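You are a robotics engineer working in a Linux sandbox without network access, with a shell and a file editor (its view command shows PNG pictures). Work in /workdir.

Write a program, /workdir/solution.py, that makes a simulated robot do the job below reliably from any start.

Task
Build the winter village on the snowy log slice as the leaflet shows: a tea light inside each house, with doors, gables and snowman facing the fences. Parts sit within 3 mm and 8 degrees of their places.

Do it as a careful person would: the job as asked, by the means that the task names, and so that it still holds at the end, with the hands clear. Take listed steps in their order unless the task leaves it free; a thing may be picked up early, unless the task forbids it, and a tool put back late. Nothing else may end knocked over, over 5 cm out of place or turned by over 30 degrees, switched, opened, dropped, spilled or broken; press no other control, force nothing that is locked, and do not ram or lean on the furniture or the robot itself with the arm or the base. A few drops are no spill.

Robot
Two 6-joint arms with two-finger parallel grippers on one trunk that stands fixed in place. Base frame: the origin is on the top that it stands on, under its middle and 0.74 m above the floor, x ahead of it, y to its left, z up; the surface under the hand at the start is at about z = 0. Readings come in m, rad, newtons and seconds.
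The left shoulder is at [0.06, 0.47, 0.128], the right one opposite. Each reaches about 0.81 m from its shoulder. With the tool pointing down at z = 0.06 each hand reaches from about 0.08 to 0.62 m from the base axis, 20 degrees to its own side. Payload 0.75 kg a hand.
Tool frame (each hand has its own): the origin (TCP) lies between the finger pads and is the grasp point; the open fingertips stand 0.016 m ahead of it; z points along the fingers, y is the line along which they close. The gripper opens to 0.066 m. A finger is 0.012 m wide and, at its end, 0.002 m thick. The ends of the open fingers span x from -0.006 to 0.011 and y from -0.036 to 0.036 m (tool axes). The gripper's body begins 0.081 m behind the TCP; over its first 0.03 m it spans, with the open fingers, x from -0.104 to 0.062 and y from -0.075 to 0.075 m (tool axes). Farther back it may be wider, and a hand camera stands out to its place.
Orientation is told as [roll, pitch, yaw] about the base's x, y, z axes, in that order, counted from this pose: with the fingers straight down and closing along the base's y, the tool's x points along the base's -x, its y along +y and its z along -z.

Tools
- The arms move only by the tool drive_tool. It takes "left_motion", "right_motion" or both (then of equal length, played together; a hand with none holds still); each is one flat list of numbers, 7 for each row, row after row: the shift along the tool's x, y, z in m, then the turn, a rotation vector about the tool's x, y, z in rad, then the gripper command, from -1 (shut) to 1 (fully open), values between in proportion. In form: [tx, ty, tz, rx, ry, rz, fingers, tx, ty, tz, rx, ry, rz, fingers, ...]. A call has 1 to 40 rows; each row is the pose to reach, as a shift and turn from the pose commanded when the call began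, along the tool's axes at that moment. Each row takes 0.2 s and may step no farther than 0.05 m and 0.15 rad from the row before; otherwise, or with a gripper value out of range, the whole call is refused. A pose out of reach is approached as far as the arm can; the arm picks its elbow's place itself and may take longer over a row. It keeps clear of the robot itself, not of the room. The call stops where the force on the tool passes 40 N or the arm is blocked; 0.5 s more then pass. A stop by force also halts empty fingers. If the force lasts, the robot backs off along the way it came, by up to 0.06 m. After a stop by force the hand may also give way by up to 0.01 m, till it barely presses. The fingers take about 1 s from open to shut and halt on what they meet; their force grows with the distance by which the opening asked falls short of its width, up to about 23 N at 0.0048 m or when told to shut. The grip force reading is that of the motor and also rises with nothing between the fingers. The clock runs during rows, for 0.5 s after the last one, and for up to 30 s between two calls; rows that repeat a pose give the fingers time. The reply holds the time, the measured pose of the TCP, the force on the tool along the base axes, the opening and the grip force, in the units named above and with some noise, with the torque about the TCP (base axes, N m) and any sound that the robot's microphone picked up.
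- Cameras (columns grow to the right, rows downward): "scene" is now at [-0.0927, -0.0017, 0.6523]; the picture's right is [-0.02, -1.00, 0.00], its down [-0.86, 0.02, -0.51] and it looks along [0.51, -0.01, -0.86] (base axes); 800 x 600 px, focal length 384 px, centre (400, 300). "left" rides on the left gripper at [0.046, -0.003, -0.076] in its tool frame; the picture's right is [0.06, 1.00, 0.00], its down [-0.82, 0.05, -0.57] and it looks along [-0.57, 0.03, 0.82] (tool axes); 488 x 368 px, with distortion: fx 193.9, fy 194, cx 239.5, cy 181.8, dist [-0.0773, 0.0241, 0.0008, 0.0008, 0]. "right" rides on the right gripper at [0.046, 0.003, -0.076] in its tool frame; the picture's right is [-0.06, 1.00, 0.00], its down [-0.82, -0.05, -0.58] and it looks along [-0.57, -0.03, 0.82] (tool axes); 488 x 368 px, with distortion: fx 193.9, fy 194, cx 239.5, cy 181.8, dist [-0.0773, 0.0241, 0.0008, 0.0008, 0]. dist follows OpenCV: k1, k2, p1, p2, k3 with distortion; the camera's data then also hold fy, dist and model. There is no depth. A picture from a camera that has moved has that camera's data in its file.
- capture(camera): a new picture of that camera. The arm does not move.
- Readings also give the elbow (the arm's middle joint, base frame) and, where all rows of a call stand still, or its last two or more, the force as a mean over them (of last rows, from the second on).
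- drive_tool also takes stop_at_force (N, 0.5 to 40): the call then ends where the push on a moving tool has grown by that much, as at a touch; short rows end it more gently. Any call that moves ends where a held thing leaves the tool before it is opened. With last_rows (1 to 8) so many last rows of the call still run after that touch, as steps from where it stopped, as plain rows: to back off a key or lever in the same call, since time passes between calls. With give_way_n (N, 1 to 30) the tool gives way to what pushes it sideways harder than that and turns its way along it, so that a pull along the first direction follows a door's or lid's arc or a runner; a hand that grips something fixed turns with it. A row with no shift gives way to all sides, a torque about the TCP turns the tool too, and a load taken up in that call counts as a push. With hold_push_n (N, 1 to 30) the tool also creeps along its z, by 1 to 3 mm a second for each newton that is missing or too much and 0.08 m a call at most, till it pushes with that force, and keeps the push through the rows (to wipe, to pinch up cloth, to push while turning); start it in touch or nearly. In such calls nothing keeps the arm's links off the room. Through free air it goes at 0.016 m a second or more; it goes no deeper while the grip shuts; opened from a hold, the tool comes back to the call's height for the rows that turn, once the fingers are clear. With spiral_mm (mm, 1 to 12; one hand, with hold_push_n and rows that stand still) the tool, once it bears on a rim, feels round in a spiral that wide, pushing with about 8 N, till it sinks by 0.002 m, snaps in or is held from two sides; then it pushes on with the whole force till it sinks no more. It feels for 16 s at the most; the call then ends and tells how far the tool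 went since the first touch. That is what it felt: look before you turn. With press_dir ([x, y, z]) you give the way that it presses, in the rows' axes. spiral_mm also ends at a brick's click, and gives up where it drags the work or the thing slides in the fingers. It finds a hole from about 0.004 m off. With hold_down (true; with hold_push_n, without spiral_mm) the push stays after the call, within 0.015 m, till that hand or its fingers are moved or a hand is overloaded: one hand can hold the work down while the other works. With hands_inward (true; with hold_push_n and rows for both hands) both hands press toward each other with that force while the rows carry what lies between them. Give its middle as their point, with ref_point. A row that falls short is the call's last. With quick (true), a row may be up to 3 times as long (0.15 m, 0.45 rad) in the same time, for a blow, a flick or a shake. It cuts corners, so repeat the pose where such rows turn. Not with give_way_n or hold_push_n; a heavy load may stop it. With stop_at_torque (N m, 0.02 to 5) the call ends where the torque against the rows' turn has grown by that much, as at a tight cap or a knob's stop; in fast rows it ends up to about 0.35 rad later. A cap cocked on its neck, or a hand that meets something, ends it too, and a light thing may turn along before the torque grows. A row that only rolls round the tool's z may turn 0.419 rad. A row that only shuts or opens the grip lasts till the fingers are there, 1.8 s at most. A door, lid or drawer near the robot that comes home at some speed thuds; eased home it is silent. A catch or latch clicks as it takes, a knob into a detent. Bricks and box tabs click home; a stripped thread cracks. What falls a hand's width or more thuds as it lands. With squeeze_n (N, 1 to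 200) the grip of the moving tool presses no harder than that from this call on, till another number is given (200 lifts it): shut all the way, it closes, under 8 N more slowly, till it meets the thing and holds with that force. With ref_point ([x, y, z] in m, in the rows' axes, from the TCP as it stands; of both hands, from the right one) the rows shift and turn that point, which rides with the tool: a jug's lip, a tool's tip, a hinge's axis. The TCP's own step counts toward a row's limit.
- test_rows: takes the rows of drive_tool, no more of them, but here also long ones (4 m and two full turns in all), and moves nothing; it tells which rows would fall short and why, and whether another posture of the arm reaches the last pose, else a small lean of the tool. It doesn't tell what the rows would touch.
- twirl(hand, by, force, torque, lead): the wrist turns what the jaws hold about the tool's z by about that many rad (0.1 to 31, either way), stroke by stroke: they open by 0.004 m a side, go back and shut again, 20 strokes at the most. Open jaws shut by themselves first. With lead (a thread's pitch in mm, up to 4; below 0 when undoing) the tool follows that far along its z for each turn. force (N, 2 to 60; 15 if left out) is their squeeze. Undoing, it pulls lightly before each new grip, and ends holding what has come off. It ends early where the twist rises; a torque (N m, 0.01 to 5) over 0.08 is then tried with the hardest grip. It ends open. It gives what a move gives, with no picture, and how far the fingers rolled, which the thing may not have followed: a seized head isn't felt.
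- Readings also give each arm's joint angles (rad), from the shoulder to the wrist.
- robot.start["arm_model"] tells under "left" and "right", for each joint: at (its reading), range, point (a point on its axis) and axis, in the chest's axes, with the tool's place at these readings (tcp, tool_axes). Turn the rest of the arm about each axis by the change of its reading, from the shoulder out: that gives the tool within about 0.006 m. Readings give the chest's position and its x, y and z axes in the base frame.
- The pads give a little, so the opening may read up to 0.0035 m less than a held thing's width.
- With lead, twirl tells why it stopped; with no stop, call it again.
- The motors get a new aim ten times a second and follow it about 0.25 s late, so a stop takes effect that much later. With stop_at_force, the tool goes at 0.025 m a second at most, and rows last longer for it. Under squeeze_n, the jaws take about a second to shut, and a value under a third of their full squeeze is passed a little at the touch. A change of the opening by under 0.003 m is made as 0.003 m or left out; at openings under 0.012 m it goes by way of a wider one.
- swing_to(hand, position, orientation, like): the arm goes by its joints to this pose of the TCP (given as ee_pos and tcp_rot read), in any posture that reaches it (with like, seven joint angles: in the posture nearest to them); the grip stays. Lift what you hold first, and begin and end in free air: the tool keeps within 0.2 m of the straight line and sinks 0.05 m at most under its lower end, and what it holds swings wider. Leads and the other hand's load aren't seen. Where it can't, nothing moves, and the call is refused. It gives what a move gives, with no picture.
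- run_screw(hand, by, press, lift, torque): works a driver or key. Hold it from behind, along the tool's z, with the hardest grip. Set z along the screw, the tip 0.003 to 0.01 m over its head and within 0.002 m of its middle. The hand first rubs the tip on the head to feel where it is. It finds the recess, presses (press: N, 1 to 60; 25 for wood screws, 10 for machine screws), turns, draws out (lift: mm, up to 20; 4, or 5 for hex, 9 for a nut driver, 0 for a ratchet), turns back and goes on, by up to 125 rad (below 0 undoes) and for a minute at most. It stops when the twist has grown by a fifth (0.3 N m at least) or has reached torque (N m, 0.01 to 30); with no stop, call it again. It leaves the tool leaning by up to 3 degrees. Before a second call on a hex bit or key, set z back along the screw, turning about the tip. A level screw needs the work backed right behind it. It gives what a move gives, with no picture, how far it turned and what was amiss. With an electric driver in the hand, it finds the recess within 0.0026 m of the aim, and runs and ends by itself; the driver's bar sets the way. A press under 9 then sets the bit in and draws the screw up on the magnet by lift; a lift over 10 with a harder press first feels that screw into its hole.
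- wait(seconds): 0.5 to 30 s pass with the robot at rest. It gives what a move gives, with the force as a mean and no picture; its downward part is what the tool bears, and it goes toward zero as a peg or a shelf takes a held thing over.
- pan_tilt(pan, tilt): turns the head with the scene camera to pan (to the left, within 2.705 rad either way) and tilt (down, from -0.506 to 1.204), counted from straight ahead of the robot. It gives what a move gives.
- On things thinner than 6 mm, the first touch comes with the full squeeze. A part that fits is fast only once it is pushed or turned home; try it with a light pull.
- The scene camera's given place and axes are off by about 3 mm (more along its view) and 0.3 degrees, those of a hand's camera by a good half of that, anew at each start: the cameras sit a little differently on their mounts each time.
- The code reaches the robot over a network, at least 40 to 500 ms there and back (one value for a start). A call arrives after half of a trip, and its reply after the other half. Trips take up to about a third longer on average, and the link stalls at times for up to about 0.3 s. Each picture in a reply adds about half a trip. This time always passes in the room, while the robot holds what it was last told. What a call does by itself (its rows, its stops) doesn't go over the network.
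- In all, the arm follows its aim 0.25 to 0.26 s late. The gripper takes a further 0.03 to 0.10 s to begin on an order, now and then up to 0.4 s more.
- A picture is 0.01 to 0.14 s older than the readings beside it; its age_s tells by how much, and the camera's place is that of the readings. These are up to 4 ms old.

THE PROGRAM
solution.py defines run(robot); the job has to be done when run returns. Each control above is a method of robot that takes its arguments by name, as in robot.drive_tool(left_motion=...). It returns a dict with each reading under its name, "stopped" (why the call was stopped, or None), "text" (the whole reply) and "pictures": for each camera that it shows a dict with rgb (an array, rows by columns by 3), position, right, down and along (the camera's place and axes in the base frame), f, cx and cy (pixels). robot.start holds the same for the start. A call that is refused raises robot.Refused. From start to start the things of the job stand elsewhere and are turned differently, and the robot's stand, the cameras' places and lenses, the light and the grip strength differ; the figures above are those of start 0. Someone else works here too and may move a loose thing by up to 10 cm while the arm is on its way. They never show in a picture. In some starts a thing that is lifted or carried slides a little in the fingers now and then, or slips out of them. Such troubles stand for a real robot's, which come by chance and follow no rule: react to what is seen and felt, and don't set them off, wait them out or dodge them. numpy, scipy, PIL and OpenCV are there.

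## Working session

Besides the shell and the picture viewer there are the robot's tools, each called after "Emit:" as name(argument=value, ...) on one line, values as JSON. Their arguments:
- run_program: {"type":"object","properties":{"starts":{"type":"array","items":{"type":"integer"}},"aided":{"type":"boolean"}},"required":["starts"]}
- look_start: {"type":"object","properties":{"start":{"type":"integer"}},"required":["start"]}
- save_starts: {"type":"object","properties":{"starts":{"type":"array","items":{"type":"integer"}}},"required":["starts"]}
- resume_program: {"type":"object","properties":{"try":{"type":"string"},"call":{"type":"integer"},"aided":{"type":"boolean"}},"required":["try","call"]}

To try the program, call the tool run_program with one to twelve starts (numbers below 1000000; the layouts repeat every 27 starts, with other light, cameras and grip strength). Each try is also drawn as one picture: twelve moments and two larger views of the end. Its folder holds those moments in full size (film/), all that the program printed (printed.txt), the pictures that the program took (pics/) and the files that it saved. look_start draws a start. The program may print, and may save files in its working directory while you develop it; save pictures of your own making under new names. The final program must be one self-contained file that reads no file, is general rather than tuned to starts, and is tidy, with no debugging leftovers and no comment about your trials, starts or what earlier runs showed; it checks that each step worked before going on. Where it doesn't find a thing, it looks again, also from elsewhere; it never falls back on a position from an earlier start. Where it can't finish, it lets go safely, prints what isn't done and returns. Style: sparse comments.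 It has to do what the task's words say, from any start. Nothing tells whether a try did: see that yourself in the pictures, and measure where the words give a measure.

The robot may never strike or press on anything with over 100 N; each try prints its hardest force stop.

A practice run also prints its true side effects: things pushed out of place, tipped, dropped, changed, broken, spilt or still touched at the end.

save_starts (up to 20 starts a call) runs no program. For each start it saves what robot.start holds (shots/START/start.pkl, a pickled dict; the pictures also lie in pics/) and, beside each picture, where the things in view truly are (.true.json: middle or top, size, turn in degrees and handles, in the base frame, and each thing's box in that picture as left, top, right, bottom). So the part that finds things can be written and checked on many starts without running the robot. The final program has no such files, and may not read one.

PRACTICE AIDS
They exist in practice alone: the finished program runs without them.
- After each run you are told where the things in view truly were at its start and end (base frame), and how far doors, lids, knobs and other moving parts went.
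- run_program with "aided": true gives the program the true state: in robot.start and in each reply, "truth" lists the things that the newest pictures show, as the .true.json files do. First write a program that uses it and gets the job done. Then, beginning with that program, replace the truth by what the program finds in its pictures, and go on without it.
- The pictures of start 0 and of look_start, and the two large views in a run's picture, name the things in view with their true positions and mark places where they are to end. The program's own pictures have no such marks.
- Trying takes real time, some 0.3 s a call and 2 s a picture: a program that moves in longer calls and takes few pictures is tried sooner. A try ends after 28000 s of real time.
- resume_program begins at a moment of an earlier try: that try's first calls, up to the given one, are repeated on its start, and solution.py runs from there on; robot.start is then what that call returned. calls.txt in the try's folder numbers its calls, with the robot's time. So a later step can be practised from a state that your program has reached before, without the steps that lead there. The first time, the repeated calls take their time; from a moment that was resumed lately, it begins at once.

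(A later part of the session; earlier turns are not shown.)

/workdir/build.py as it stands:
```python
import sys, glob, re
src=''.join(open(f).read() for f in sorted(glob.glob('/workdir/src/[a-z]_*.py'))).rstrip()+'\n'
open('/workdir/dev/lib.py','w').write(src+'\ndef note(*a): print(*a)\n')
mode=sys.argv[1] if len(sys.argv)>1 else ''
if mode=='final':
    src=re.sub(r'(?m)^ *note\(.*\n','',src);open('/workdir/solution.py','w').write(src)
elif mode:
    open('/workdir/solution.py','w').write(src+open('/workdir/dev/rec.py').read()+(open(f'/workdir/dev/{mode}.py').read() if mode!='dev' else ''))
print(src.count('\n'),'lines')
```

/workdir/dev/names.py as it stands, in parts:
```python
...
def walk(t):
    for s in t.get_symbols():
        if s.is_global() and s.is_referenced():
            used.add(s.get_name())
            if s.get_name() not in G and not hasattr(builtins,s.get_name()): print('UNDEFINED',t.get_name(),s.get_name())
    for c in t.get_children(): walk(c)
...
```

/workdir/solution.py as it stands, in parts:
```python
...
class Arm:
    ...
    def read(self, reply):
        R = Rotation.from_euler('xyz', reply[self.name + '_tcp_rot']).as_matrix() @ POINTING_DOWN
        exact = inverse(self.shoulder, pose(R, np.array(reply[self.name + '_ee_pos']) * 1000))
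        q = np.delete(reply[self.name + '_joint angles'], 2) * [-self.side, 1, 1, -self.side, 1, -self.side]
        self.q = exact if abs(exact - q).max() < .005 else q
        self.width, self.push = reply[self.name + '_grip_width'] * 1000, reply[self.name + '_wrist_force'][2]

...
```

```bash
cd /workdir && cat src/d_arm.py src/e_space.py
```

```text
# ---------------------------------------------------------------- arms

UPPER_ARM, ELBOW_BEND, FOREARM, WRIST = np.hypot(300, 59.55), np.arctan2(59.55, 300), 300, 199.7
LOWEST = np.array([-3.054, -1.815, .035, -3.054, .25, -3.054]) + .06
HIGHEST = np.array([3.054, 1.2217, 3.107, 3.054, 2.199, 3.054]) - .06
POINTING_DOWN = np.diag([-1., 1, -1])
JITTER = np.array([1.4, 1.8, 3.5, 2.2, 3.2, 2.5]) / 1000
SHAKE = np.sin(np.arange(1, 12)[:, None] * np.pi / [3, 3, 3, 3, 3, 2] + [0, 0, 0, 0, 1.57, 0]) * [3, 0, 0, 8, 12, 11] / 1000
SHOULDER, WRIST_PITCH = np.eye(6)[[1, 4]]
CALIBRATION_SPREAD = np.r_[np.array([1.2, .8, .8, 3, 1.5, 4]) * DEG, spread(2, 2, 2, .2, .2, .2), 5, 5, 2]


class Setback(Exception):
    """A step did not go as planned; the job looks again and goes on from what it finds."""


def wrap(a):
    return (a + np.pi) % (2 * np.pi) - np.pi


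def forward(shoulder, q):
    q = np.moveaxis(q, -1, 0)
    waist = shift(shoulder) @ turn(Z, q[0])
    elbow = waist @ turn(Y, q[1] + ELBOW_BEND) @ shift(UPPER_ARM * Z) @ turn(Y, q[2] - ELBOW_BEND)
    return elbow @ shift(FOREARM * Z) @ turn(Z, q[3]) @ turn(Y, q[4]) @ turn(Z, q[5]) @ shift(WRIST * Z)


def inverse(shoulder, T):
    """Joint angles, elbow up; NaN beyond reach."""
    x, y, z = np.moveaxis(point(T, -WRIST * Z) - shoulder, -1, 0)
    c = (x * x + y * y + z * z - UPPER_ARM ** 2 - FOREARM ** 2) / (2 * UPPER_ARM * FOREARM)
    bend = np.arccos(np.clip(c, -1, 1))
    waist = np.arctan2(y, x)
    lean = np.arctan2(np.hypot(x, y), z) - np.arctan2(FOREARM * np.sin(bend), UPPER_ARM + FOREARM * np.cos(bend))
    M = inv(turn(Z, waist) @ turn(Y, lean + bend)) @ T
    q = np.stack([waist, lean - ELBOW_BEND, bend + ELBOW_BEND, np.arctan2(M[..., 1, 2], M[..., 0, 2]), tilt_of(M),
                  np.arctan2(M[..., 2, 1], -M[..., 2, 0])], -1)
    return np.where((abs(c) < .96)[..., None], q, np.nan)


def leeway(q):
    """How far the joints are from their limits, and the hand's back from the forearm."""
    wrist = np.interp(abs(q[..., 5]), (2.4, 2.8), (2.07, 1.8)) - q[..., 4]
    return np.minimum(np.minimum(q - LOWEST, HIGHEST - q).min(-1), wrist)


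def sag(q):
    """How far gravity moves each joint from its aim."""
    return np.array([0, .02 * np.sin(q[1] + ELBOW_BEND) + .007 * np.sin(q[1] + q[2] + q[4]), 0, 0, 0, 0])


def friction(q):
    """How far each joint's aim has to lead it before it moves."""
    load = np.sin(q[1] + ELBOW_BEND) + .7 * np.sin(q[1] + q[2]) + .3 * np.sin(q[1] + q[2] + q[4])
    return np.array([2.3, 8 + 8.5 * max(load, 0), 5.5, 3, 4.5, 3]) / 1000


def camera_pose(picture):
    u, _, v = np.linalg.svd(np.array([picture['right'], picture['down'], picture['along']]).T)
    return pose(u @ v, np.array(picture['position']) * 1000)


class Arm:
    def __init__(self, robot, name):
        self.robot, self.name, self.side = robot, name, 1 if name == 'left' else -1
        self.shoulder = np.array([60, 470 * self.side, 128.1])
        self.errors, self.tint = np.zeros(len(CALIBRATION_SPREAD)), None
        self.opening, self.held, self.awkward = OPEN, None, []
        self.read(robot.start)
        self.mount = inv(forward(self.shoulder, self.q)) @ camera_pose(robot.start['pictures'][name])
        self.aim = self.q - sag(self.q)

    def read(self, reply):
        R = Rotation.from_euler('xyz', reply[self.name + '_tcp_rot']).as_matrix() @ POINTING_DOWN
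        exact = inverse(self.shoulder, pose(R, np.array(reply[self.name + '_ee_pos']) * 1000))
        q = np.delete(reply[self.name + '_joint angles'], 2) * [-self.side, 1, 1, -self.side, 1, -self.side]
        self.q = exact if abs(exact - q).max() < .005 else q
        self.width, self.push = reply[self.name + '_grip_width'] * 1000, reply[self.name + '_wrist_force'][2]

    def tool(self, q=None, errors=None):
        """Where the tool truly is at these joint readings."""
        errors = self.errors if errors is None else errors
        return forward(self.shoulder + errors[12:15], (self.q if q is None else q) + errors[:6])

    def camera(self, q=None, errors=None):
        errors = self.errors if errors is None else errors
        return self.tool(q, errors) @ self.mount @ from_twist(errors[6:12])

    def joints(self, T, least_leeway=0):
        q = wrap(inverse(self.shoulder + self.errors[12:15], T) - self.errors[:6])
        return np.where(leeway(q)[..., None] > least_leeway, q, np.nan)

    def calibrate(self, sightings):
        """Fits the errors of the joints and the mount to sightings: readings, the camera's true pose, and how well that is known."""
        q, T, seen = (np.array(a) for a in zip(*sightings))
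        doubt = np.linalg.inv(seen / 4 + np.diag(spread(99, 99, 99, 30, 30, 30) ** -2)) + np.diag(spread(.7, .7, .7, .2, .2, .2) ** 2)
        back, weight = inv(T), np.linalg.inv(np.linalg.cholesky(doubt))

        def misfit(errors):
            off = back @ self.camera(q, errors)
            off = np.c_[off[:, :3, 3], Rotation.from_matrix(off[:, :3, :3]).as_rotvec()]
            return np.r_[(weight @ off[..., None]).ravel(), errors / CALIBRATION_SPREAD]

        fit = least_squares(misfit, self.errors, loss='soft_l1', f_scale=1.5, x_scale=CALIBRATION_SPREAD)
        self.errors = fit.x
        note('cal', self.name, fit.x[:6] / DEG, fit.x[6:9], fit.x[12:], 'res', norm(fit.fun[:-15].reshape(-1, 6)))

    def slack(self):
        """How far each joint's aim pulls ahead of it."""
        return self.aim + sag(self.q) - self.q

    def send(self, aims, touching=False, **options):
        """Plays joint aims as rows of the tool. In free air, what the joints then read corrects the reckoned aim."""
        before, trail = self.q, np.r_[[self.aim], aims]
        for first in range(0, len(aims), 40):
            part = aims[first:first + 40]
            steps = inv(forward(self.shoulder, self.aim)) @ forward(self.shoulder, part)
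            rows = np.c_[steps[:, :3, 3] / 1000, Rotation.from_matrix(steps[:, :3, :3]).as_rotvec(),
                         np.full(len(part), 2 * self.opening / OPEN - 1)]
            try:
                reply = self.robot.drive_tool(**{self.name + '_motion': rows.ravel().tolist()}, **options)
            except self.robot.Refused as refusal:
                raise Setback(str(refusal)) from None
            self.read(reply)
            self.aim = part[-1]
            if reply['stopped'] or 'out of reach' in reply['text']:
                self.aim = self.q
                raise Setback(reply['stopped'] or 'a pose is out of reach')
        if self.held and self.width < 1:
            raise Setback(f'the {self.held.kind} has slipped out')
        if not touching:
            if norm(reply[self.name + '_wrist_force']) > 18:
                raise Setback('the hand has met something')
            limit, way = friction(self.q), np.sign(trail[-1] - trail[-3:][0])
            went = way * (self.q - before) > np.maximum(.002, .1 * abs(way * limit - self.slack()))
            miss = np.where(went, way * limit, np.clip(self.slack(), -limit, limit)) - self.slack()
            chance = JITTER * (2 if abs(self.q - before).max() < .2 else .5)
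            self.aim = self.aim + miss - .6 * np.clip(miss, -chance, chance)

    def follow(self, way, step=40, rest=1, **options):
        """Moves through joint readings, leading each joint by its friction."""
        if not np.isfinite(way).all():
            raise Setback('a pose is out of reach')
        aims, before, lead = [self.aim], self.q, np.clip(self.slack(), -friction(self.q), friction(self.q))
        for q in way:
            turned = np.where(abs(q - before) > .0006, np.sign(q - before) * friction(q), lead)
            if abs(turned - lead).max() > .015:
                aims.append(before + .8 * turned - sag(before))
            before, lead = q, turned
            for count in range(1, 200):
                stretch = np.linspace(aims[-1], q + lead - sag(q), count + 1)
                T = forward(self.shoulder, stretch)
                hops = inv(T[:-1]) @ T[1:]
                if norm(hops[:, :3, 3]).max() < step and Rotation.from_matrix(hops[:, :3, :3]).magnitude().max() < .14:
                    break
            aims += list(stretch[1:])
        self.send(np.array(aims[1:] + aims[-1:] * rest), **options)

    def glide(self, T, step=12, **options):
        """Moves the tool straight to a pose."""
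        start = self.tool()
        change = twist(inv(start) @ T)
        way = self.joints(start @ from_twist(np.linspace(0, 1, 2 + int(norm(change[:3]) / 30))[1:, None] * change), -.035)
        if not abs(way - self.q).max() < 1:
            raise Setback('a pose is out of reach')
        self.follow(way, step, **options)

    def jacobian(self, at):
        T = self.tool(self.q + np.r_[np.zeros((1, 6)), 1e-5 * np.eye(6)])
        return offset(T[0], T[1:], at).T / 1e-5

    def settle(self, goal, at, tolerance, tries=5, hovering=False):
        """Brings a point of the tool to where the goal has it, with those joints that spoil least by their jitter.
        When hovering, the shoulder is left to close the gap later. Returns the error that is left."""
        for tried in range(tries + 1):
            J, error = self.jacobian(at) / tolerance[:, None], offset(self.tool(), goal, at) / tolerance
            options = []
            for used in itertools.product((False, True), repeat=6):
                used, change = np.array(used), np.zeros(6)
                free = used | (np.arange(6) == 1) & hovering
                change[free] = np.linalg.lstsq(J[:, free], error, rcond=None)[0]
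                left = error - J @ change
                options.append((left @ left + ((J * JITTER * used) ** 2).sum() + .05 * used.sum(), change * used, left))
            left, change = options[0][2], min(options, key=lambda o: o[0])[1]
            note('settle', left * tolerance / spread(1, 1, 1, 1, 1, 1), change * 1000, self.slack() * 1000)
            if max(norm(left[:2]), abs(left[2:]).max()) < 1 or not change.any() or tried == tries:
                return left * tolerance
            self.follow([self.q + change], 12, rest=0)

    def lower(self, foot, height, depth, force, shakes=()):
        """Lowers a point of the tool to a height and on till it bears with this force, shaking it where it bears early.
        The shoulder alone closes the gap; farther down the wrist keeps the way straight."""
        J = self.jacobian(foot)[:3]
        drop, sink = SHOULDER / -J[2, 1], np.linalg.lstsq(J * (SHOULDER + WRIST_PITCH), -Z, rcond=None)[0]
        reached = height - point(self.tool(), foot)[2]
        rim = self.aim - self.slack() + friction(self.q) * SHOULDER - reached * drop
        lead = np.sign(sink) * friction(self.q) * WRIST_PITCH
        step = np.clip(force * (J[2, 1] / 500) ** 2, 1.5, 4)
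        asked, stuck, shakes = max(reached, 0) + .5, False, list(shakes)
        for _ in range(18):
            asked += 0 if stuck else step
            aim = rim + (asked * sink + lead if reached > 2.5 else asked * drop)
            rows = aim + shakes.pop(0) * SHAKE if stuck else np.linspace(self.aim, aim, 2 + int(max(asked - reached, 0) / 5))[1:]
            self.send(np.r_[rows, [aim]], touching=True)
            before, reached = reached, height - point(self.tool(), foot)[2]
            stuck = self.push > force * (1 if reached - before < step / 2 else 1.6) or asked - reached > 3 + 2 * step
            note('lower', len(rows), asked, reached, self.push, stuck, point(self.tool(), foot)[:2])
            if reached > depth + 1.5 or stuck and (reached > max(depth - 2, 4.5) or not shakes):
                break
        self.send((self.aim - self.slack())[None], touching=True)

    def grip(self, opening, **options):
        self.opening = min(opening, OPEN)
        self.send(self.aim[None], touching=True, **options)

    def pointing_down(self, x, y, z):
        return self.joints(shift([x, y * self.side, z]) @ pose(POINTING_DOWN))

    def looking(self, target, distance, heading, pitch):
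        """The tool's pose from which the camera sees the target just beyond the fingertips."""
        T = turn(Z, heading) @ turn(Y, -pitch) @ pose(POINTING_DOWN)
        return shift(target) @ T @ shift(-self.mount[:3, 3] - np.multiply.outer(distance, unit(Z - .25 * X)))


# ---------------------------------------------------------------- free space

class Relief:
    """The height of whatever stands at each place, also widened by several margins."""
    CELL, CORNER, SHAPE, MARGINS = 1.5, np.array([-90, -720]), (560, 960), (0, 1.5, 3, 4.5, 7.5, 12)

    def __init__(self, heights, overhangs):
        self.heights, self.overhangs = heights, overhangs

    @classmethod
    def of_room(cls, board, village, leaflet):
        cells = level(np.indices(cls.SHAPE).reshape(2, -1).T * cls.CELL + cls.CORNER, 0)

        def within(frame, xs, ys):
            x, y, _ = apply(inv(frame), cells).T
            return (x > xs[0]) & (x < xs[1]) & (y > ys[0]) & (y < ys[1])

        base = np.hypot(cells[:, 0] - 60, abs(cells[:, 1]) - 470)
        layers = [within(board, BOARD_X, BOARD_Y) * BOARD_HEIGHT, *[within(board, *r) * RACK_HEIGHT for r in RACKS],
                  (norm((apply(inv(village), cells)[:, :2] - [2, 0]) / SLICE_SIZE) < 1) * (BOARD_HEIGHT + SLICE_HEIGHT),
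                  within(leaflet, (0, 180), (-170, 170)) * np.minimum(1.73 * (cells[:, 0] - leaflet[0, 3]), 265),
                  within(leaflet, (0, 180), (-212, 212)) * 4, np.interp(base, (58, 60, 114, 115), (220, 95, 95, 0)),
                  (~within(BOARD_POSE, (-999, 340), (-999, 640)) | (norm(cells) < 55)) * 900]
        return cls(np.max(layers, 0).reshape(cls.SHAPE).astype(np.float32), [(leaflet @ SHEET[0], SHEET[1]), WINDOW])

    def index(self, P):
        ij = np.clip((P[..., :2] - self.CORNER) / self.CELL + .5, 0, np.subtract(self.SHAPE, 1)).astype(np.int32)
        return ij[..., 0] * self.SHAPE[1] + ij[..., 1]

    def height(self, P):
        return self.heights.ravel()[self.index(P)]

    def resting(self, mesh, T):
        return shift((self.height(T[:3, 3]) - apply(T, mesh.corners)[:, 2].min()) * Z) @ T

    def including(self, bodies):
        heights = self.heights.copy()
        for mesh, T in bodies:
            P = apply(T, mesh.skin)
            np.maximum.at(heights.ravel(), self.index(P), P[:, 2])
        return Relief(cv2.morphologyEx(heights, cv2.MORPH_CLOSE, np.ones((3, 3))), self.overhangs)

    def flooded(self):
        """As if a tall part might stand anywhere."""
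        return Relief(np.maximum(self.heights, 110), self.overhangs)

    def shrunk(self):
        return Relief(cv2.erode(self.heights, np.ones((2, 2))) - 2.5, self.overhangs)

    @cached_property
    def widened(self):
        sizes = [2 * round(m / self.CELL) + 1 for m in self.MARGINS]
        return [cv2.dilate(self.heights, cv2.getStructuringElement(cv2.MORPH_ELLIPSE, (k, k))).ravel() for k in sizes]

    def headroom(self, P):
        """For each set of points the least distance from what overhangs the table."""
        gap, far = np.full(P.shape[:-1], 99.), P[..., 0] > 460
        for T, half in self.overhangs:
            gap[far] = np.minimum(gap[far], norm(np.maximum(abs(apply(inv(T), P[far])) - half, 0)))
        return gap.min(-1)

    def clearance(self, P, above):
        """For each set of points the widest margin by which all stay clear, or -1."""
        at, z = self.index(P), P[..., 2] - above
        margin = np.max([np.where((z > h[at]).all(-1), m, -1) for m, h in zip(self.MARGINS, self.widened)], 0)
        return np.clip(self.headroom(P) - above / 2, -1, margin)

    def room(self, arm, q, opening, above=1.5):
        """How clear the hand stays in each posture; -1 where it touches anything or the arm itself."""
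        room = np.full(len(q), -1.)
        ok = np.flatnonzero(leeway(q) > -.05)
        if len(ok):
            q = q[ok]
            T = arm.tool(q)
            hand, wrist = apply(T, HAND_POINTS), point(T, -WRIST * Z)
            elbow = arm.shoulder + point(turn(Z, q[:, 0]) @ turn(Y, q[:, 1] + ELBOW_BEND), UPPER_ARM * Z)
            apart = distance_to(hand[:, HAND_POINTS[:, 2] > -150], arm.shoulder[None], elbow) > 50
            fingers = apply(T, both(FINGER_POINTS, np.broadcast_to(opening, len(room))[ok]))
            forearm = np.linspace(elbow, wrist, 8, axis=1)
            clear = np.minimum(self.clearance(fingers, above), self.clearance(hand, above + 6) - 3)
            room[ok] = np.where(apart & (self.clearance(forearm, 55) > 10), np.maximum(clear, -1), -1)
        return room

    def passable(self, arm, q, need=7):
        """Whether the hand and what it holds stay that clear in each posture."""
        ok = self.room(arm, q, max(arm.width, arm.opening), 1 + need) >= need
        if arm.held is not None and need and ok.any():
            ok[ok] = self.clearance(apply(arm.tool(q[ok]) @ arm.held.in_hand, arm.held.mesh.corners), 10) >= need
        return ok


def distance_to(P, a, b):
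    """The least distance of each set of points from its segment."""
    P, d = P - a[:, None], (b - a)[:, None]
    return norm(P - d * np.clip((P * d).sum(-1) / (d * d).sum(-1), 0, 1)[..., None]).min(1)


def backed(T, distance):
    """The tool's pose drawn back as steeply as its fingers allow."""
    across = T[..., :3, 1]
    return shift(distance * unit(Z - across * across[..., 2:])) @ T


def raised(arm, q, height):
    T = arm.tool(q)
    up = arm.joints(backed(T, height))
    if abs(up - q).max() < .9:
        return up
    return q - SHOULDER * height / max(norm(T[:2, 3] - arm.shoulder[:2]), 300)


def route(arm, goal, relief):
    """Postures that lead to the goal: up, across and down, else by random detours."""
    def clear(a, b, need=7, grace=0, among=relief):
        return among.passable(arm, np.linspace(a, b, 4 + int(abs(b - a) @ [50, 50, 40, 20, 20, 8]))[grace:], need).all()

    if not np.isfinite(goal).all():
        raise Setback('a pose is out of reach')
    starts, ends = ([[q, raised(arm, q, height)] for height in (0, 20, 45, 75, 110, 150)] for q in (arm.q, goal))
    starts = [way for way in starts if clear(*way, 0, 2)] or starts[:3]
    ends = [way for way in ends if clear(*way, 0)]
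    for among in (relief.flooded(), relief):
        for up, down in sorted(np.ndindex(len(starts), len(ends)), key=sum):
            if clear(starts[up][1], ends[down][1], among=among):
                return starts[up][1:] + ends[down][::-1]
    trees, home = (starts[-2:], ends[-2:]), arm.pointing_down(330, 300, 230)
    for attempt in range(400 if ends else 0):
        mine, other = trees[attempt % 2], trees[1 - attempt % 2]
        way = mine[RANDOM.integers(len(mine))]
        q = way[-1] + RANDOM.random() * RANDOM.uniform(.3, 1, 6) * (home - way[-1]) + RANDOM.normal(0, .08, 6)
        if clear(q, q) and clear(way[-1], q, 1 if len(way) == 2 else 7, attempt // 25):
            mine.append(way + [q])
            nearest = min(other, key=lambda way: norm(way[-1] - q) + (len(way) == 2))
            if clear(q, nearest[-1]):
                start, end = (nearest, mine[-1]) if attempt % 2 else (mine[-1], nearest)
                return start[1:] + end[::-1]
    arm.awkward.append(goal)
    raise Setback('no free way for the hand')
```

```bash
cd /workdir && cat src/f_grasp.py src/g_scene.py
```

```text
# ---------------------------------------------------------------- grasps

# Into how many equal positions a full turn divides, the squeeze in N, and the tool's best lean and its latitude in degrees.
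HANDLING = {'light': (24, 12, 0, 22), 'house': (1, 14, 0, 22), 'roof': (2, 14, 0, 22), 'tower': (4, 14, 12, 22),
            'spire': (4, 14, 0, 22), 'fir': (24, 6, 37, 14), 'lamp': (24, 12, 30, 14), 'snowman': (1, 12, 12, 22),
            'fence': (2, 12, 12, 18)}

# Height or frame of the pads, width, first heading and step between headings of the jaws, least and greatest lean, and a cost.
TRUNK = (8, 16, 0, 15, 82, 180, 6)
GRIPS = {
    'light': [(19.5, 35, 0, 15, 0, 45, 0), (10, 35, 0, 15, 0, 120, 3)],
    'house': [(34, 48, 0, 90, 0, 45, 0), (25, 48, 0, 90, 0, 180, 1)],
    'roof': [(15, 51, 90, 180, 0, 180, 0), (10, 58.6, 0, 180, 0, 180, 6)],
    'tower': [(66, 26, 0, 90, 0, 60, 0), (45, 26, 0, 90, 0, 180, 1), (74, 26, 0, 90, 67, 120, 5), (12, 26, 0, 90, 60, 120, 5)],
    'spire': [(8.5, 29, 0, 90, 0, 120, 0), (24, 15.5, 0, 90, 0, 120, 9)],
    'green fir': [(28, 35, 0, 15, 0, 120, 0), TRUNK],
    'teal fir': [(27, 28, 0, 15, 0, 120, 0), TRUNK],
    'lamp': [(62, 16, 0, 15, 0, 120, 0)],
    'snowman': [(23.5, 25.4, 0, 15, 0, 120, 0), (46, 18.6, 0, 15, 0, 45, 1.5)],
    'fence': [(21, 56, 0, 180, 0, 120, 0), (24, 4, 90, 180, 0, 180, 6),
              *[(shift([0, y, 17]) @ turn(X, np.pi / 2), 33.5, 0, 180, 45, 135, 5 + abs(y) / 5) for y in (-15, -5, 5, 15)]],
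}

# The leans at which a part may be let go, for an even and an odd quarter turn about its axis. From under 45 degrees it rocks upright.
LEANS = {'light': [(27, 42, 90)] * 2, 'house': [(90,)] * 2, 'roof': [(27, 42, 90), (27, 42, 133)], 'tower': [(90,)] * 2,
         'spire': [(107,)] * 2, 'fir': [(104,)] * 2, 'lamp': [(90,)] * 2, 'snowman': [(97,)] * 2, 'fence': [(90,), ()]}
PAD_SPOTS, APPROACH = np.array([(0, 0, 0), (0, 0, 5), (-4, 0, 5), (4, 0, 5)]), 45


class Part:
    def __init__(self, kind, T):
        self.kind, self.family, self.mesh, self.T = kind, kind.split()[-1], MESHES[kind], T
        self.symmetry, self.squeeze, self.lean, self.latitude = HANDLING[self.family]
        self.round = self.symmetry == 24 or kind == 'snowman'
        self.faint = self.family in ('fir', 'lamp', 'snowman', 'fence')
        self.views, self.rested, self.oriented, self.doubts = [], [], self.symmetry > 1, 0
        self.in_hand, self.holds, self.width, self.step = None, [], 0, None

    @property
    def body(self):
        return self.mesh, self.T

    @property
    def centre(self):
        return point(self.T, self.mesh.centre)

    @property
    def upright(self):
        return self.T[2, 2] > .9995

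    def grasps(self):
        """The tool's poses in the part's frame, the widths held and their costs. What lies may be taken by the very tips."""
        found = [((at if np.ndim(at) else shift(at * Z)) @ turn(Z, heading * DEG) @ turn(Y, -lean * DEG)
                  @ pose(POINTING_DOWN) @ shift(-PAD - spot), width, cost + abs(spot) @ [1, 0, .8])
                 for at, width, first, step, least, most, cost in GRIPS.get(self.kind) or GRIPS[self.family]
                 for heading in range(first, 360, step) for lean in np.arange(-most, most + 1, 7.5) if abs(lean) >= least
                 for spot in (PAD_SPOTS if self.T[2, 2] < .5 else PAD_SPOTS[:1])]
        return (np.array(a) for a in zip(*found))

    def blindness(self, grasps):
        """A cost for grasps in which the hand's camera sees the foot less well, or the snowman's nose is hidden or touched."""
        lean = np.arctan2(-grasps[:, 2, 0], -grasps[:, 2, 2]) / DEG
        off, end_on = abs(lean - self.lean), (self.mesh.centre[2] / 16) ** 2 * np.exp(-((lean + 26) / 16) ** 2)
        nose = 1.5 * (1 + grasps[:, 0, 0]) + 8 * grasps[:, 0, 1] ** 6
        return (off / self.latitude) ** 2 / (1 + off / 50) + end_on + nose * (self.family == 'snowman')


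def differ(A, B, part):
    """Whether two poses of a part are too far apart for one plan."""
    change = offset(np.eye(4), inv(A) @ B, part.mesh.centre)
    return norm(change[:3]) > 8 or norm(change[3:6 - part.round]) > 9 * DEG


def posture_cost(arm, T, relief):
    """How awkward each of the tool's poses is, with the way to it, and the joints for it."""
    cost, q = np.full(len(T), np.inf), np.full((len(T), 6), np.nan)
    ok = np.flatnonzero((T[:, 2, 2] < -.45) & (abs(T[:, 2, 1]) < .75))
    if len(ok):
        q[ok], back = arm.joints(T[ok]), arm.joints(backed(T[ok], APPROACH))
        near = np.minimum(leeway(q[ok]), leeway(back) + .05)
        bent = np.minimum(q[ok, 2], back[:, 2]) - ELBOW_BEND
        cost[ok] = (3 * (1 + T[ok, 2, 2]) + 2 * T[ok, 2, 1] ** 2 + 4 * np.exp(-near / .08) + 12 * np.exp(-(bent - .28) / .1)
                    + 3 * np.exp(-(q[ok, 4] - .25) / .2) + .05 * q[ok, 5] ** 2)
        cost[ok] += sum(2.5 * np.exp(-(norm(q[ok] - failed) / .4) ** 2) for failed in arm.awkward)
        cost[ok[~(abs(back - q[ok]).max(1) < .7)]] = np.inf
        outer = np.flatnonzero((cost < np.inf) & (abs(T[:, 0, 3] - 340) > 100))
        cost[outer[relief.clearance(apply(backed(T[outer], APPROACH), HAND.corners), 8) < 6]] = np.inf
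    return cost, q


def openings(arm, q, widths, relief, spares):
    """A cost for how tight each posture is, and the best opening for it."""
    costs, barred = [], relief.clearance(apply(backed(arm.tool(np.nan_to_num(q)), APPROACH), HAND_POINTS), 8) < 6
    for spare in spares:
        spare = np.minimum(spare, OPEN - widths)
        room = relief.room(arm, q, widths + spare, .5)
        costs.append((np.where(barred | (room < 0), np.inf, 5 / (1 + abs(room)) + 12 / spare), widths + spare))
    costs = np.array(costs)
    return costs[costs[:, 0].argmin(0), :, np.arange(len(q))].T


class Plan:
    """The cheapest way for one of the arms to take a part, or to keep its hold, and bring it to one of the targets."""

    def __init__(self, arms, part, targets, extra, relief, limit, final=False):
        self.cost, self.part, self.arm, self.final = limit, part, None, final
        care = 1 if final else .2
        if part.in_hand is not None:
            arm, grasp = next(arm for arm in arms if arm.held is part), inv(part.in_hand)[None]
            width = np.array([min(arm.width + 1, OPEN - 2)])
            self.deliver(arm, grasp, width, width, care * part.blindness(grasp), targets, extra, relief.shrunk())
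            return
        grasps, widths, own = part.grasps()
        tips = apply(part.T @ grasps, both(FINGER_TIP, widths + 8))
        own = own + care * part.blindness(grasps) + 6 * np.exp(-np.maximum(tips[..., 2] - relief.height(tips), 0).min(1) / 2)
        for arm in arms:
            cost, q = posture_cost(arm, part.T @ grasps, relief)
            ok = np.flatnonzero(cost + own < self.cost)
            tight, opening = openings(arm, q[ok], widths[ok], relief, (8, 12, 22))
            cost = (cost + own)[ok] + tight
            ok, cost, opening = (a[cost < self.cost] for a in (ok, cost, opening))
            self.deliver(arm, grasps[ok], widths[ok], opening, cost, targets, extra, relief)

    def deliver(self, arm, grasps, widths, opening, cost, targets, extra, relief):
        there, q = posture_cost(arm, (targets[:, None] @ grasps).reshape(-1, 4, 4), relief)
        total = (there.reshape(len(targets), len(grasps)) + cost + extra[:, None]).ravel()
        order = np.argsort(total)[:4000]
        for batch in np.array_split(order, 1 + len(order) // 150):
            if not len(batch) or total[batch[0]] + 1.2 >= self.cost:
                break
            tight, release = openings(arm, q[batch], widths[batch % len(grasps)], relief, (6, 9, 14))
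            i = (total[batch] + tight).argmin()
            if total[batch[i]] + tight[i] < self.cost:
                target, n = divmod(batch[i], len(grasps))
                self.cost, self.arm, self.target = total[batch[i]] + tight[i], arm, targets[target]
                self.grasp, self.width, self.opening, self.release = grasps[n], widths[n], opening[n], release[i]


def free_spots(relief, clutter, radius, count):
    """Level, empty places on either side, well apart and within easy reach, and a cost for each."""
    heights = relief.heights
    steps = cv2.morphologyEx(heights, cv2.MORPH_GRADIENT, np.ones((3, 3))) > 1
    space = cv2.distanceTransform(np.uint8(~steps & (heights <= BOARD_HEIGHT)), cv2.DIST_L2, 5).ravel() * relief.CELL
    taken = cv2.distanceTransform(np.uint8(heights <= RACK_HEIGHT), cv2.DIST_L2, 5).ravel() * relief.CELL
    spots = level(np.mgrid[100:560:10, -480:481:10].reshape(2, -1).T, 0)
    spots[:, 2], at = relief.height(spots), relief.index(spots)
    reach = np.hypot(spots[:, 0] - 60, abs(spots[:, 1]) - 470)
    cost = np.where(space[at] > radius + 6, ((reach - 340) / 110) ** 2 + 6 * np.exp(-(taken[at] - radius) / 25), np.inf)
    cost += .1 * cKDTree(clutter[:, :2]).query_ball_point(spots[:, :2], radius + 25, return_length=True)
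    kept, open_ = [], cost < np.inf
    for side in (1, -1) * count:
        here = open_ & (spots[:, 1] * side > 0)
        if here.any():
            kept.append(np.where(here, cost, np.inf).argmin())
            open_ &= norm(spots - spots[kept[-1]]) > 85
    return spots[kept], cost[kept]


def prospects(arms, part, poses, relief):
    """How awkward it would be to take a part from each of these poses so that it can then be stood up."""
    grasps, widths, own = Part(part.kind, poses[0]).grasps()
    tips, floor = apply(poses[0] @ grasps, both(FINGER_TIP, widths)), apply(poses[0], part.mesh.corners)[:, 2].min()
    ok = (grasps[:, 2, 2] < (-.75 if part.family == 'fence' else -.45)) & (apply(grasps, HAND.corners)[..., 2].min(1) > 8)
    ok = (ok | (poses[0, 2, 2] < -.5) & (grasps[:, 2, 2] < .05)) & (tips[..., 2].min(1) > floor + .5)
    tools, own = (poses[:, None] @ grasps[ok]).reshape(-1, 4, 4), (own + .6 * part.blindness(grasps))[ok]
    cost = np.minimum(*[posture_cost(arm, tools, relief)[0] for arm in arms])
    ok = np.flatnonzero(cost < np.inf)
    cost[ok[relief.clearance(apply(tools[ok], HAND.corners), 8) < 4]] = np.inf
    return np.min(cost.reshape(len(poses), -1) + own, 1, initial=20)


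def resting_poses(arms, part, relief, clutter):
    """Where and how a part can be set down to be taken anew, and the cost that is then still to come."""
    attitudes = [np.eye(4)] * (part.family not in ('lamp', 'fence'))
    if part.T[2, 2] < .5 or not attitudes:
        rolled = np.arctan2(part.T[2, 1], -part.T[2, 0]) * part.round
        attitudes += [turn(Y, lean * DEG) @ turn(Z, rolled + k * np.pi / 2) for k in range(4) for lean in LEANS[part.family][k % 2]]
    poses, costs = [], []
    for attitude in attitudes:
        corners, standing = apply(attitude, part.mesh.corners), attitude[2, 2] > .5
        middle = point(attitude, part.mesh.centre) * [1, 1, 0] + corners[:, 2].min() * Z
        spots, cost = free_spots(relief, clutter, norm((corners - middle)[:, :2]).max(), 5 if standing else 3)
        poses.append((shift(spots)[:, None] @ turn(Z, np.arange(18) * 20 * DEG) @ shift(-middle) @ attitude).reshape(-1, 4, 4))
        costs.append(np.repeat(cost, 18) + (6 + 12 * tilt_of(attitude) if standing else 17 + prospects(arms, part, poses[-1], relief)))
    poses = np.concatenate(poses)
    in_vain = sum((norm(poses[:, :3, 3] - T[:3, 3]) < 150) & (poses[:, :3, 2] @ T[:3, 2] > .85) for T in part.rested if T[2, 2] < .5)
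    return poses, np.concatenate(costs) + 8 * in_vain


# ---------------------------------------------------------------- what is known of the table

CLOSE, SIGHTING, CAMERA_ERROR = (4, 2.5, 1.3, .8), spread(1.5, 1.5, .7, .2, .2, .5), spread(9, 9, 9, 1, 1, 1)

# The leaflet's steps: the part, its recess, the step that it stands on, and the heights of the rim and of its seat.
STEPS = (
    *[('tea light', colour, None, -6, -10) for colour in ('red', 'white', 'blue')],
    *[(colour + ' house', colour, None, 0, -6) for colour in ('red', 'white', 'blue')],
    *[(colour + ' roof', colour, 3 + i, 46, 39.8) for i, colour in enumerate(('red', 'white', 'blue'))],
    ('tower', 'tower', None, 0, -10), ('spire', 'tower', 9, 90.5, 83),
    ('green fir', 'back', None, 0, -10), ('green fir', 'left', None, 0, -10), ('teal fir', 'right', None, 0, -10),
    ('lamp', 'lamp', None, 0, -10), ('snowman', 'snowman', None, 0, -10),
    ('fence', 'left slot', None, 0, -10), ('fence', 'right slot', None, 0, -10),
)


def levelled(T):
    return shift([*T[:2, 3], BOARD_HEIGHT + SLICE_HEIGHT]) @ turn(Z, yaw_of(T))


class Scene:
    """The poses of the slice and of the parts, and which steps are built."""

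    def __init__(self):
        self.village = BOARD_POSE @ shift([-2, 0, BOARD_HEIGHT + SLICE_HEIGHT])
        self.board, self.leaflet = BOARD_POSE, LEAFLET_POSE
        self.ground = Relief.of_room(self.board, self.village, self.leaflet)
        self.parts, self.built, self.clutter = [], {}, np.zeros((0, 3))

    def slice(self):
        return [(HOLES, self.village), (SLICE, self.village)]

    def fixtures(self):
        return self.slice() + [(BOARD_MESH, self.board), (TABLE_MESH, BOARD_POSE), (LEAFLET, self.leaflet)]

    def loose(self):
        return [p for p in self.parts if p not in self.built.values()]

    def missing(self):
        return list((Counter(step[0] for step in STEPS) - Counter(p.kind for p in self.parts)).elements())

    def heaps(self):
        """The middles of the densest patches of clutter."""
        crowd, heaps = cKDTree(self.clutter).query_ball_point(self.clutter, 16, return_length=True), []
        while len(heaps) < 4 and crowd.max(initial=0) > 9:
            heaps.append(self.clutter[crowd.argmax()])
            crowd *= norm(self.clutter - heaps[-1]) > 90
        return heaps

    def bodies(self, *without):
        return [p.body for p in self.parts if p not in without] + [(SLICE, self.village), (BOARD_MESH, self.board), (LEAFLET, self.leaflet)]

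    def relief(self, without=None):
        return self.ground.including([p.body for p in self.parts if p is not without and p.in_hand is None])

    def seat(self, index):
        """The pose in which a step's part is to end, and how far below the rim that is."""
        _, recess, under, rim, seat = STEPS[index]
        base = self.village @ shift([*RECESSES[recess][0], 0]) if under is None else self.built[under].T
        return base @ shift(seat * Z), rim - seat

    def ready(self, index):
        """Whether all that belongs under or inside a step's part is in place."""
        return all(i in self.built for i in range(index) if STEPS[i][1] == STEPS[index][1])

    def in_the_way(self, index):
        """Loose parts of other kinds that lie where a step's part is to go."""
        kind, seat = STEPS[index][0], inv(self.seat(index)[0])
        low, high = MESHES[kind].corners.min(0), MESHES[kind].corners.max(0)
        inside = [((P > low) & (P < high)).all(1).any() for P in (apply(seat @ p.T, p.mesh.skin) for p in self.loose())]
        return [p for p in itertools.compress(self.loose(), inside) if p.kind != kind]

    def seats(self, index, part):
        return self.seat(index)[0] @ turn(Z, np.arange(part.symmetry) * 2 * np.pi / part.symmetry)

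    def forget(self, part):
        self.parts.remove(part)
        self.built = {i: p for i, p in self.built.items() if p is not part}
        self.built = {i: p for i, p in self.built.items() if STEPS[i][2] is None or STEPS[i][2] in self.built}

    def move_village(self, T):
        for part in self.built.values():
            part.T = rigid(T @ inv(self.village) @ part.T)
        self.village = rigid(T)

    def fit_village(self, views, sigma, widths=CLOSE):
        """Fits the slice and what is built on it to the views. Returns the share of edges that they confirm."""
        def joined():
            return self.slice() + [p.body for p in self.built.values()]

        self.move_village(levelled(self.village))
        others = [p.body for p in self.loose()]
        self.move_village(refine(joined(), views, sigma, self.village, others, widths)[0] @ self.village)
        return np.divide(*agreement(joined(), views, others))

    def find_village(self, views):
        """Looks for the slice where it was, and else all around."""
        before, sigma = levelled(self.village), spread(4, 4, .05, .02, .02, 3)
        tried = [(self.fit_village(views, sigma), self.village)]
        if tried[0][0] < .5:
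            best = climb(lambda v: evidence(SLICE, before @ from_twist(v), views), spread(60, 60, 0, 0, 0, 20), 8)
            for change in RANDOM.standard_normal((12, 6)) * spread(3, 3, 0, 0, 0, 5):
                self.move_village(before @ from_twist(best + change))
                tried.append((self.fit_village(views, 2 * sigma, (7, *CLOSE)), self.village))
        share, T = max(tried, key=lambda t: t[0])
        note('find village', share, T)
        self.move_village(T if share > .35 else before)
        if share <= .35:
            raise Setback('the log slice is not to be seen')
        self.ground = Relief.of_room(self.board, self.village, self.leaflet)

    def find_board(self, view):
        """Finds the board with the slice on it. The first few mm that it seems off are put down to the camera."""
        given = view.T
        for doubt in range(1, 10):
            view.T = given
            self.find_leaflet(view)
            for scale in (doubt, 1):
                align_camera(view, self.fixtures(), scale * CAMERA_ERROR)
            if np.divide(*agreement(self.fixtures(), [view])) > .45:
                break
        else:
            raise Setback('the board with the log slice is not to be seen')
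        off = twist(inv(self.board) @ given @ inv(view.T) @ self.board) * [1, 1, 0, 0, 0, 1]
        note('board', off, doubt)
        M = self.board @ from_twist(off - np.clip(off, -CAMERA_ERROR, CAMERA_ERROR)) @ inv(self.board)
        self.board, self.village, view.T = M @ self.board, M @ self.village, M @ view.T

    def find_leaflet(self, view):
        """Its margins are brighter than the table beside them."""
        def brightness(y):
            margins = np.array([(0, side * y, height) for side in (-1, 1) for height in range(10, 100, 5)])
            at = view.index(view.pixels(apply(inv(view.T) @ places @ LEAFLET_LEAN, margins)))
            return np.log(view.grey[..., 1].ravel()[at] + 20).sum(1)

        places = LEAFLET_POSE @ shift(np.arange(-250, 251)[:, None] * Y)
        self.leaflet = places[sum(brightness(215 - d) - brightness(215 + d) for d in (3, 6, 9)).argmax()]

    def register(self, view):
        """Corrects a view's pose by the slice."""
        M = refine(self.slice(), [view], SIGHTING, self.village, [p.body for p in self.parts], CLOSE)[0]
        view.T = inv(M) @ view.T

    def refit(self, part, views, sigma, widths=CLOSE, start=None):
        """A part's pose as the views have it near the known one, the share of edges confirmed, and their length."""
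        others, T = self.bodies(part), part.T if start is None else start
        T = refine([(part.mesh, T)], views, sigma, None, others, widths)[0] @ T
        if part.family == 'snowman' and part.oriented:
            T = refine([(part.mesh, T)], views, spread(.2, .2, .1, .1, .1, 8), T, others, CLOSE[1:])[0] @ T
        found, due = agreement([(part.mesh, T)], views, others)
        return T, found / due, due

    def fit_hold(self, part, view, tool, expected=()):
        """Finds how a part sits in the fingers, where it may have slid or swung. Returns the share of edges confirmed."""
        others, pads, taken = self.bodies(part), tool @ shift(PAD), tool @ part.holds[-1]
        least = .85 * agreement([(part.mesh, taken)], [view], others)[1]
        unchanged = any(view.resembles(last, apply(taken, part.mesh.solid)) for last in part.views)

        def fit(start, sigma, widths=CLOSE):
            T = refine([(part.mesh, start)], [view], sigma, pads, others, widths)[0] @ start
            found, due = agreement([(part.mesh, T)], [view], others)
            changes = np.array([twist(inv(pads) @ T @ inv(hold) @ shift(PAD)) for hold in part.holds])
            unlikely = norm(changes / spread(400, 50, 400, 200, 300, 200)) + (norm(changes[:, :3]) / 45) ** 2
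            return found / max(due, least) - unlikely.min(), T

        foot = apply(inv(view.T), taken[None, :3, 3])
        hidden = cast(faces_before(view, others, foot), foot)[0][0] < 1
        share, part.T = fit(tool @ part.in_hand if hidden else taken, spread(.7, .5, .5, .7, .7, 1), CLOSE[1:])
        starts = [*expected, *(tool @ hold for hold in part.holds[:-1])]
        starts += [backed(tool, -drop) @ part.holds[-1] for drop in (-6, -3, 3, 6) if not unchanged]
        fits = [fit(start, spread(1, .5, 1, .7, 1.5, 1), CLOSE[1:]) for start in starts]
        fits.append(fit(taken, spread(3, 1, 4, 3, 10, 3), (6, *CLOSE)))
        margin, enough = (.14, .3) if unchanged else (.07, .45)
        if not enough < max(share, *(f[0] for f in fits)) < share + margin:
            starts = likely_poses(part.mesh, taken, view, pads, spread(4, 1, 5, 4, 25, 5))
            swings = pads @ turn(Y, np.array([-20, -10, 10, 20]) * DEG) @ inv(pads) @ taken
            swings = *swings, *shift(2 * Z) @ swings
            fits += [fit(start, spread(3, 1, 3, 3, 8, 3)) for start in (*starts, *swings)]
        slid_share, slid = max(fits, key=lambda f: f[0])
        note('hold', part.kind, twist(inv(pads) @ part.T @ inv(taken) @ pads) / spread(1, 1, 1, 1, 1, 1), share, twist(inv(pads) @ slid @ inv(taken) @ pads) / spread(1, 1, 1, 1, 1, 1), slid_share, 'same' if unchanged else 'new', view, [(part.mesh, slid if slid_share > share + margin else part.T)], others)
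        if slid_share > max(share + margin, .25):
            share, part.T = slid_share, slid
            part.holds.append(rigid(inv(tool) @ slid))
            note('SLID')
        part.views = [view]
        return max(share, .3 * unchanged)

    def seated(self, index, part, views):
        """Whether the views show the part in this step's seat; a single one has to be plain. Its pose is corrected either way."""
        free, share, _ = self.refit(part, views, spread(1, 1, 3, 2.5, 2.5, 3))
        seat = max(self.seats(index, part), key=lambda T: np.trace(inv(T) @ free))
        turned = yaw_of(inv(seat) @ free)
        part.T = seat @ turn(Z, turned if part.round or abs(turned) > 15 * DEG else 0)
        snug, snug_share, _ = self.refit(part, views, spread(.3, .3, .2, .3, .3, 1), CLOSE[1:])
        askew, single = tilt_of(inv(seat) @ free) > 4.5 * DEG and not part.round, len(views) == 1
        part.T = free if share > snug_share + (.03 if askew else .08) else snug
        off = offset(seat, part.T, part.mesh.centre)
        proud = offset(seat, free if single else part.T, part.mesh.centre)[2]
        note('SEATED', part.kind, offset(seat, free, part.mesh.centre) / spread(1, 1, 1, 1, 1, 1), share, offset(seat, snug, part.mesh.centre) / spread(1, 1, 1, 1, 1, 1), snug_share, views[-1], [part.body], self.bodies(part))
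        return (max(share, snug_share) > (.25 if part.faint else .38) + .1 * single and norm(off[:2]) < 3
                and proud < min(.55 * self.seat(index)[1] + .5, 3.7) and norm(off[3:5 + (part.symmetry < 24)]) < 4.5 * DEG)

    def find_missing(self, views, least):
        for kind, T in find(self.missing(), views, self.bodies(), self.ground, least):
            self.parts.append(Part(kind, T))
            note('found', kind, T)

    def update(self, views):
        """Keeps the parts that the views still show in their places, and searches for the others."""
        self.find_village(views)
        for part in [p for p in self.parts if p.in_hand is None]:
            T, share, due = self.refit(part, views, spread(1, 1, .3, .3, .3, 2), (2, 1.3, .8))
            note('keep', part.kind, share, due)
            if due > 20 and share < .25:
                self.forget(part)
            elif part in self.loose():
                part.T = T
        for index, part in list(self.built.items()):
            uppermost = not any(STEPS[i][1] == STEPS[index][1] for i in self.built if i > index)
            if uppermost and part.doubts < 2 and not self.seated(index, part, views):
                part.doubts += 1
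                del self.built[index]
        for view in views:
            view.reset()
            for body in self.slice()[:1] + self.bodies():
                view.explain(*body)
            table, leaflet = view.cover(apply(BOARD_POSE, TABLE_MESH.quads)), view.cover(apply(self.leaflet, LEAFLET.quads), 3)
            drab = view.colours[[RED, BLUE, YELLOW, WOOD, RUST, GREEN]].max(0) < 255
            view.known[(~table | view.cover(ARM_BASES.quads)).ravel() | leaflet.ravel() & drab] = 255
        self.find_missing(views, 120)
        if self.missing():
            upon = np.concatenate([apply(T, mesh.quads) for mesh, T in self.slice()[:1] + [p.body for p in self.parts]])
            for view in views:
                view.question(view.cover(apply(self.village, SLICE.quads[SLICE.material == SNOW])) & ~view.cover(upon, 1))
            self.find_missing(views, 50)
        self.clutter = occupied(views, table_spots(self.ground, 6))
        note('clutter', len(self.clutter))
        for part in self.parts:
            part.views = [v for v in views if v.shows(part.centre[None])[0] and part.in_hand is None]
```

```bash
cd /workdir && python build.py final && awk 'length>130{print FILENAME": "FNR": "length}' solution.py; awk 'length>120' solution.py | wc -l; cat > /tmp/unused.py <<'E'
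import ast,sys,re
src=open('/workdir/solution.py').read()
t=ast.parse(src)
for f in ast.walk(t):
    if isinstance(f,ast.FunctionDef):
        st={n.id for n in ast.walk(f) if isinstance(n,ast.Name) and isinstance(n.ctx,ast.Store)}
        ld={n.id for n in ast.walk(f) if isinstance(n,ast.Name) and isinstance(n.ctx,ast.Load)}
        args={a.arg for a in f.args.args}-{'self','cls'}
        u=(st|args)-ld-{'_'}
        if u: print(f.name,f.lineno,u)
words=re.findall(r'\w+',src)
from collections import Counter
c=Counter(words)
for n in ast.walk(t):
    if isinstance(n,(ast.FunctionDef,ast.ClassDef)) and c[n.name]<2: print('unused def',n.name)
for n in t.body:
    if isinstance(n,ast.Assign):
        for x in ast.walk(n.targets[0]):
            if isinstance(x,ast.Name) and c[x.id]<2: print('unused const',x.id)
st={n.attr for n in ast.walk(t) if isinstance(n,ast.Attribute) and isinstance(n.ctx,ast.Store)}
ld={n.attr for n in ast.walk(t) if isinstance(n,ast.Attribute) and isinstance(n.ctx,ast.Load)}
print(st-ld)
E
python /tmp/unused.py; cat dev/ed.py; cat dev/x3.py; cat dev/r.sh
```

```text
1989 lines
solution.py: 337: 148
solution.py: 341: 134
solution.py: 564: 132
solution.py: 751: 134
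solution.py: 896: 133
solution.py: 898: 134
solution.py: 1187: 134
solution.py: 1340: 132
solution.py: 1347: 135
solution.py: 1349: 133
solution.py: 1403: 140
solution.py: 1646: 135
solution.py: 1872: 136
solution.py: 1897: 139
54
insert 1846 {'left'}
unused def run
set()
def ed(name,*pairs):
    import glob
    p=glob.glob(f'/workdir/src/{name}_*.py')[0];s=open(p).read()
    for a,b in zip(pairs[::2],pairs[1::2]):
        assert s.count(a)==1,(name,s.count(a),a)
        s=s.replace(a,b)
    open(p,'w').write(s)
def between(name,a,b,new):
    import glob
    p=glob.glob(f'/workdir/src/{name}_*.py')[0];s=open(p).read()
    assert s.count(a)==1,(a,s.count(a));i=s.index(a);j=s.index(b,i+1) if b else len(s)
    open(p,'w').write(s[:i]+new+s[j:])

PATIENCE=3
_LIMIT=5400
r () 
{ 
    awk -v a=$2 -v b=$3 '{n=substr($1,2)+0} /^\[/{on=(n>=a&&n<=b)} on' runs/$1/log.txt | grep -vE "${4:-keep|^$}" | cut -c1-150
}
```

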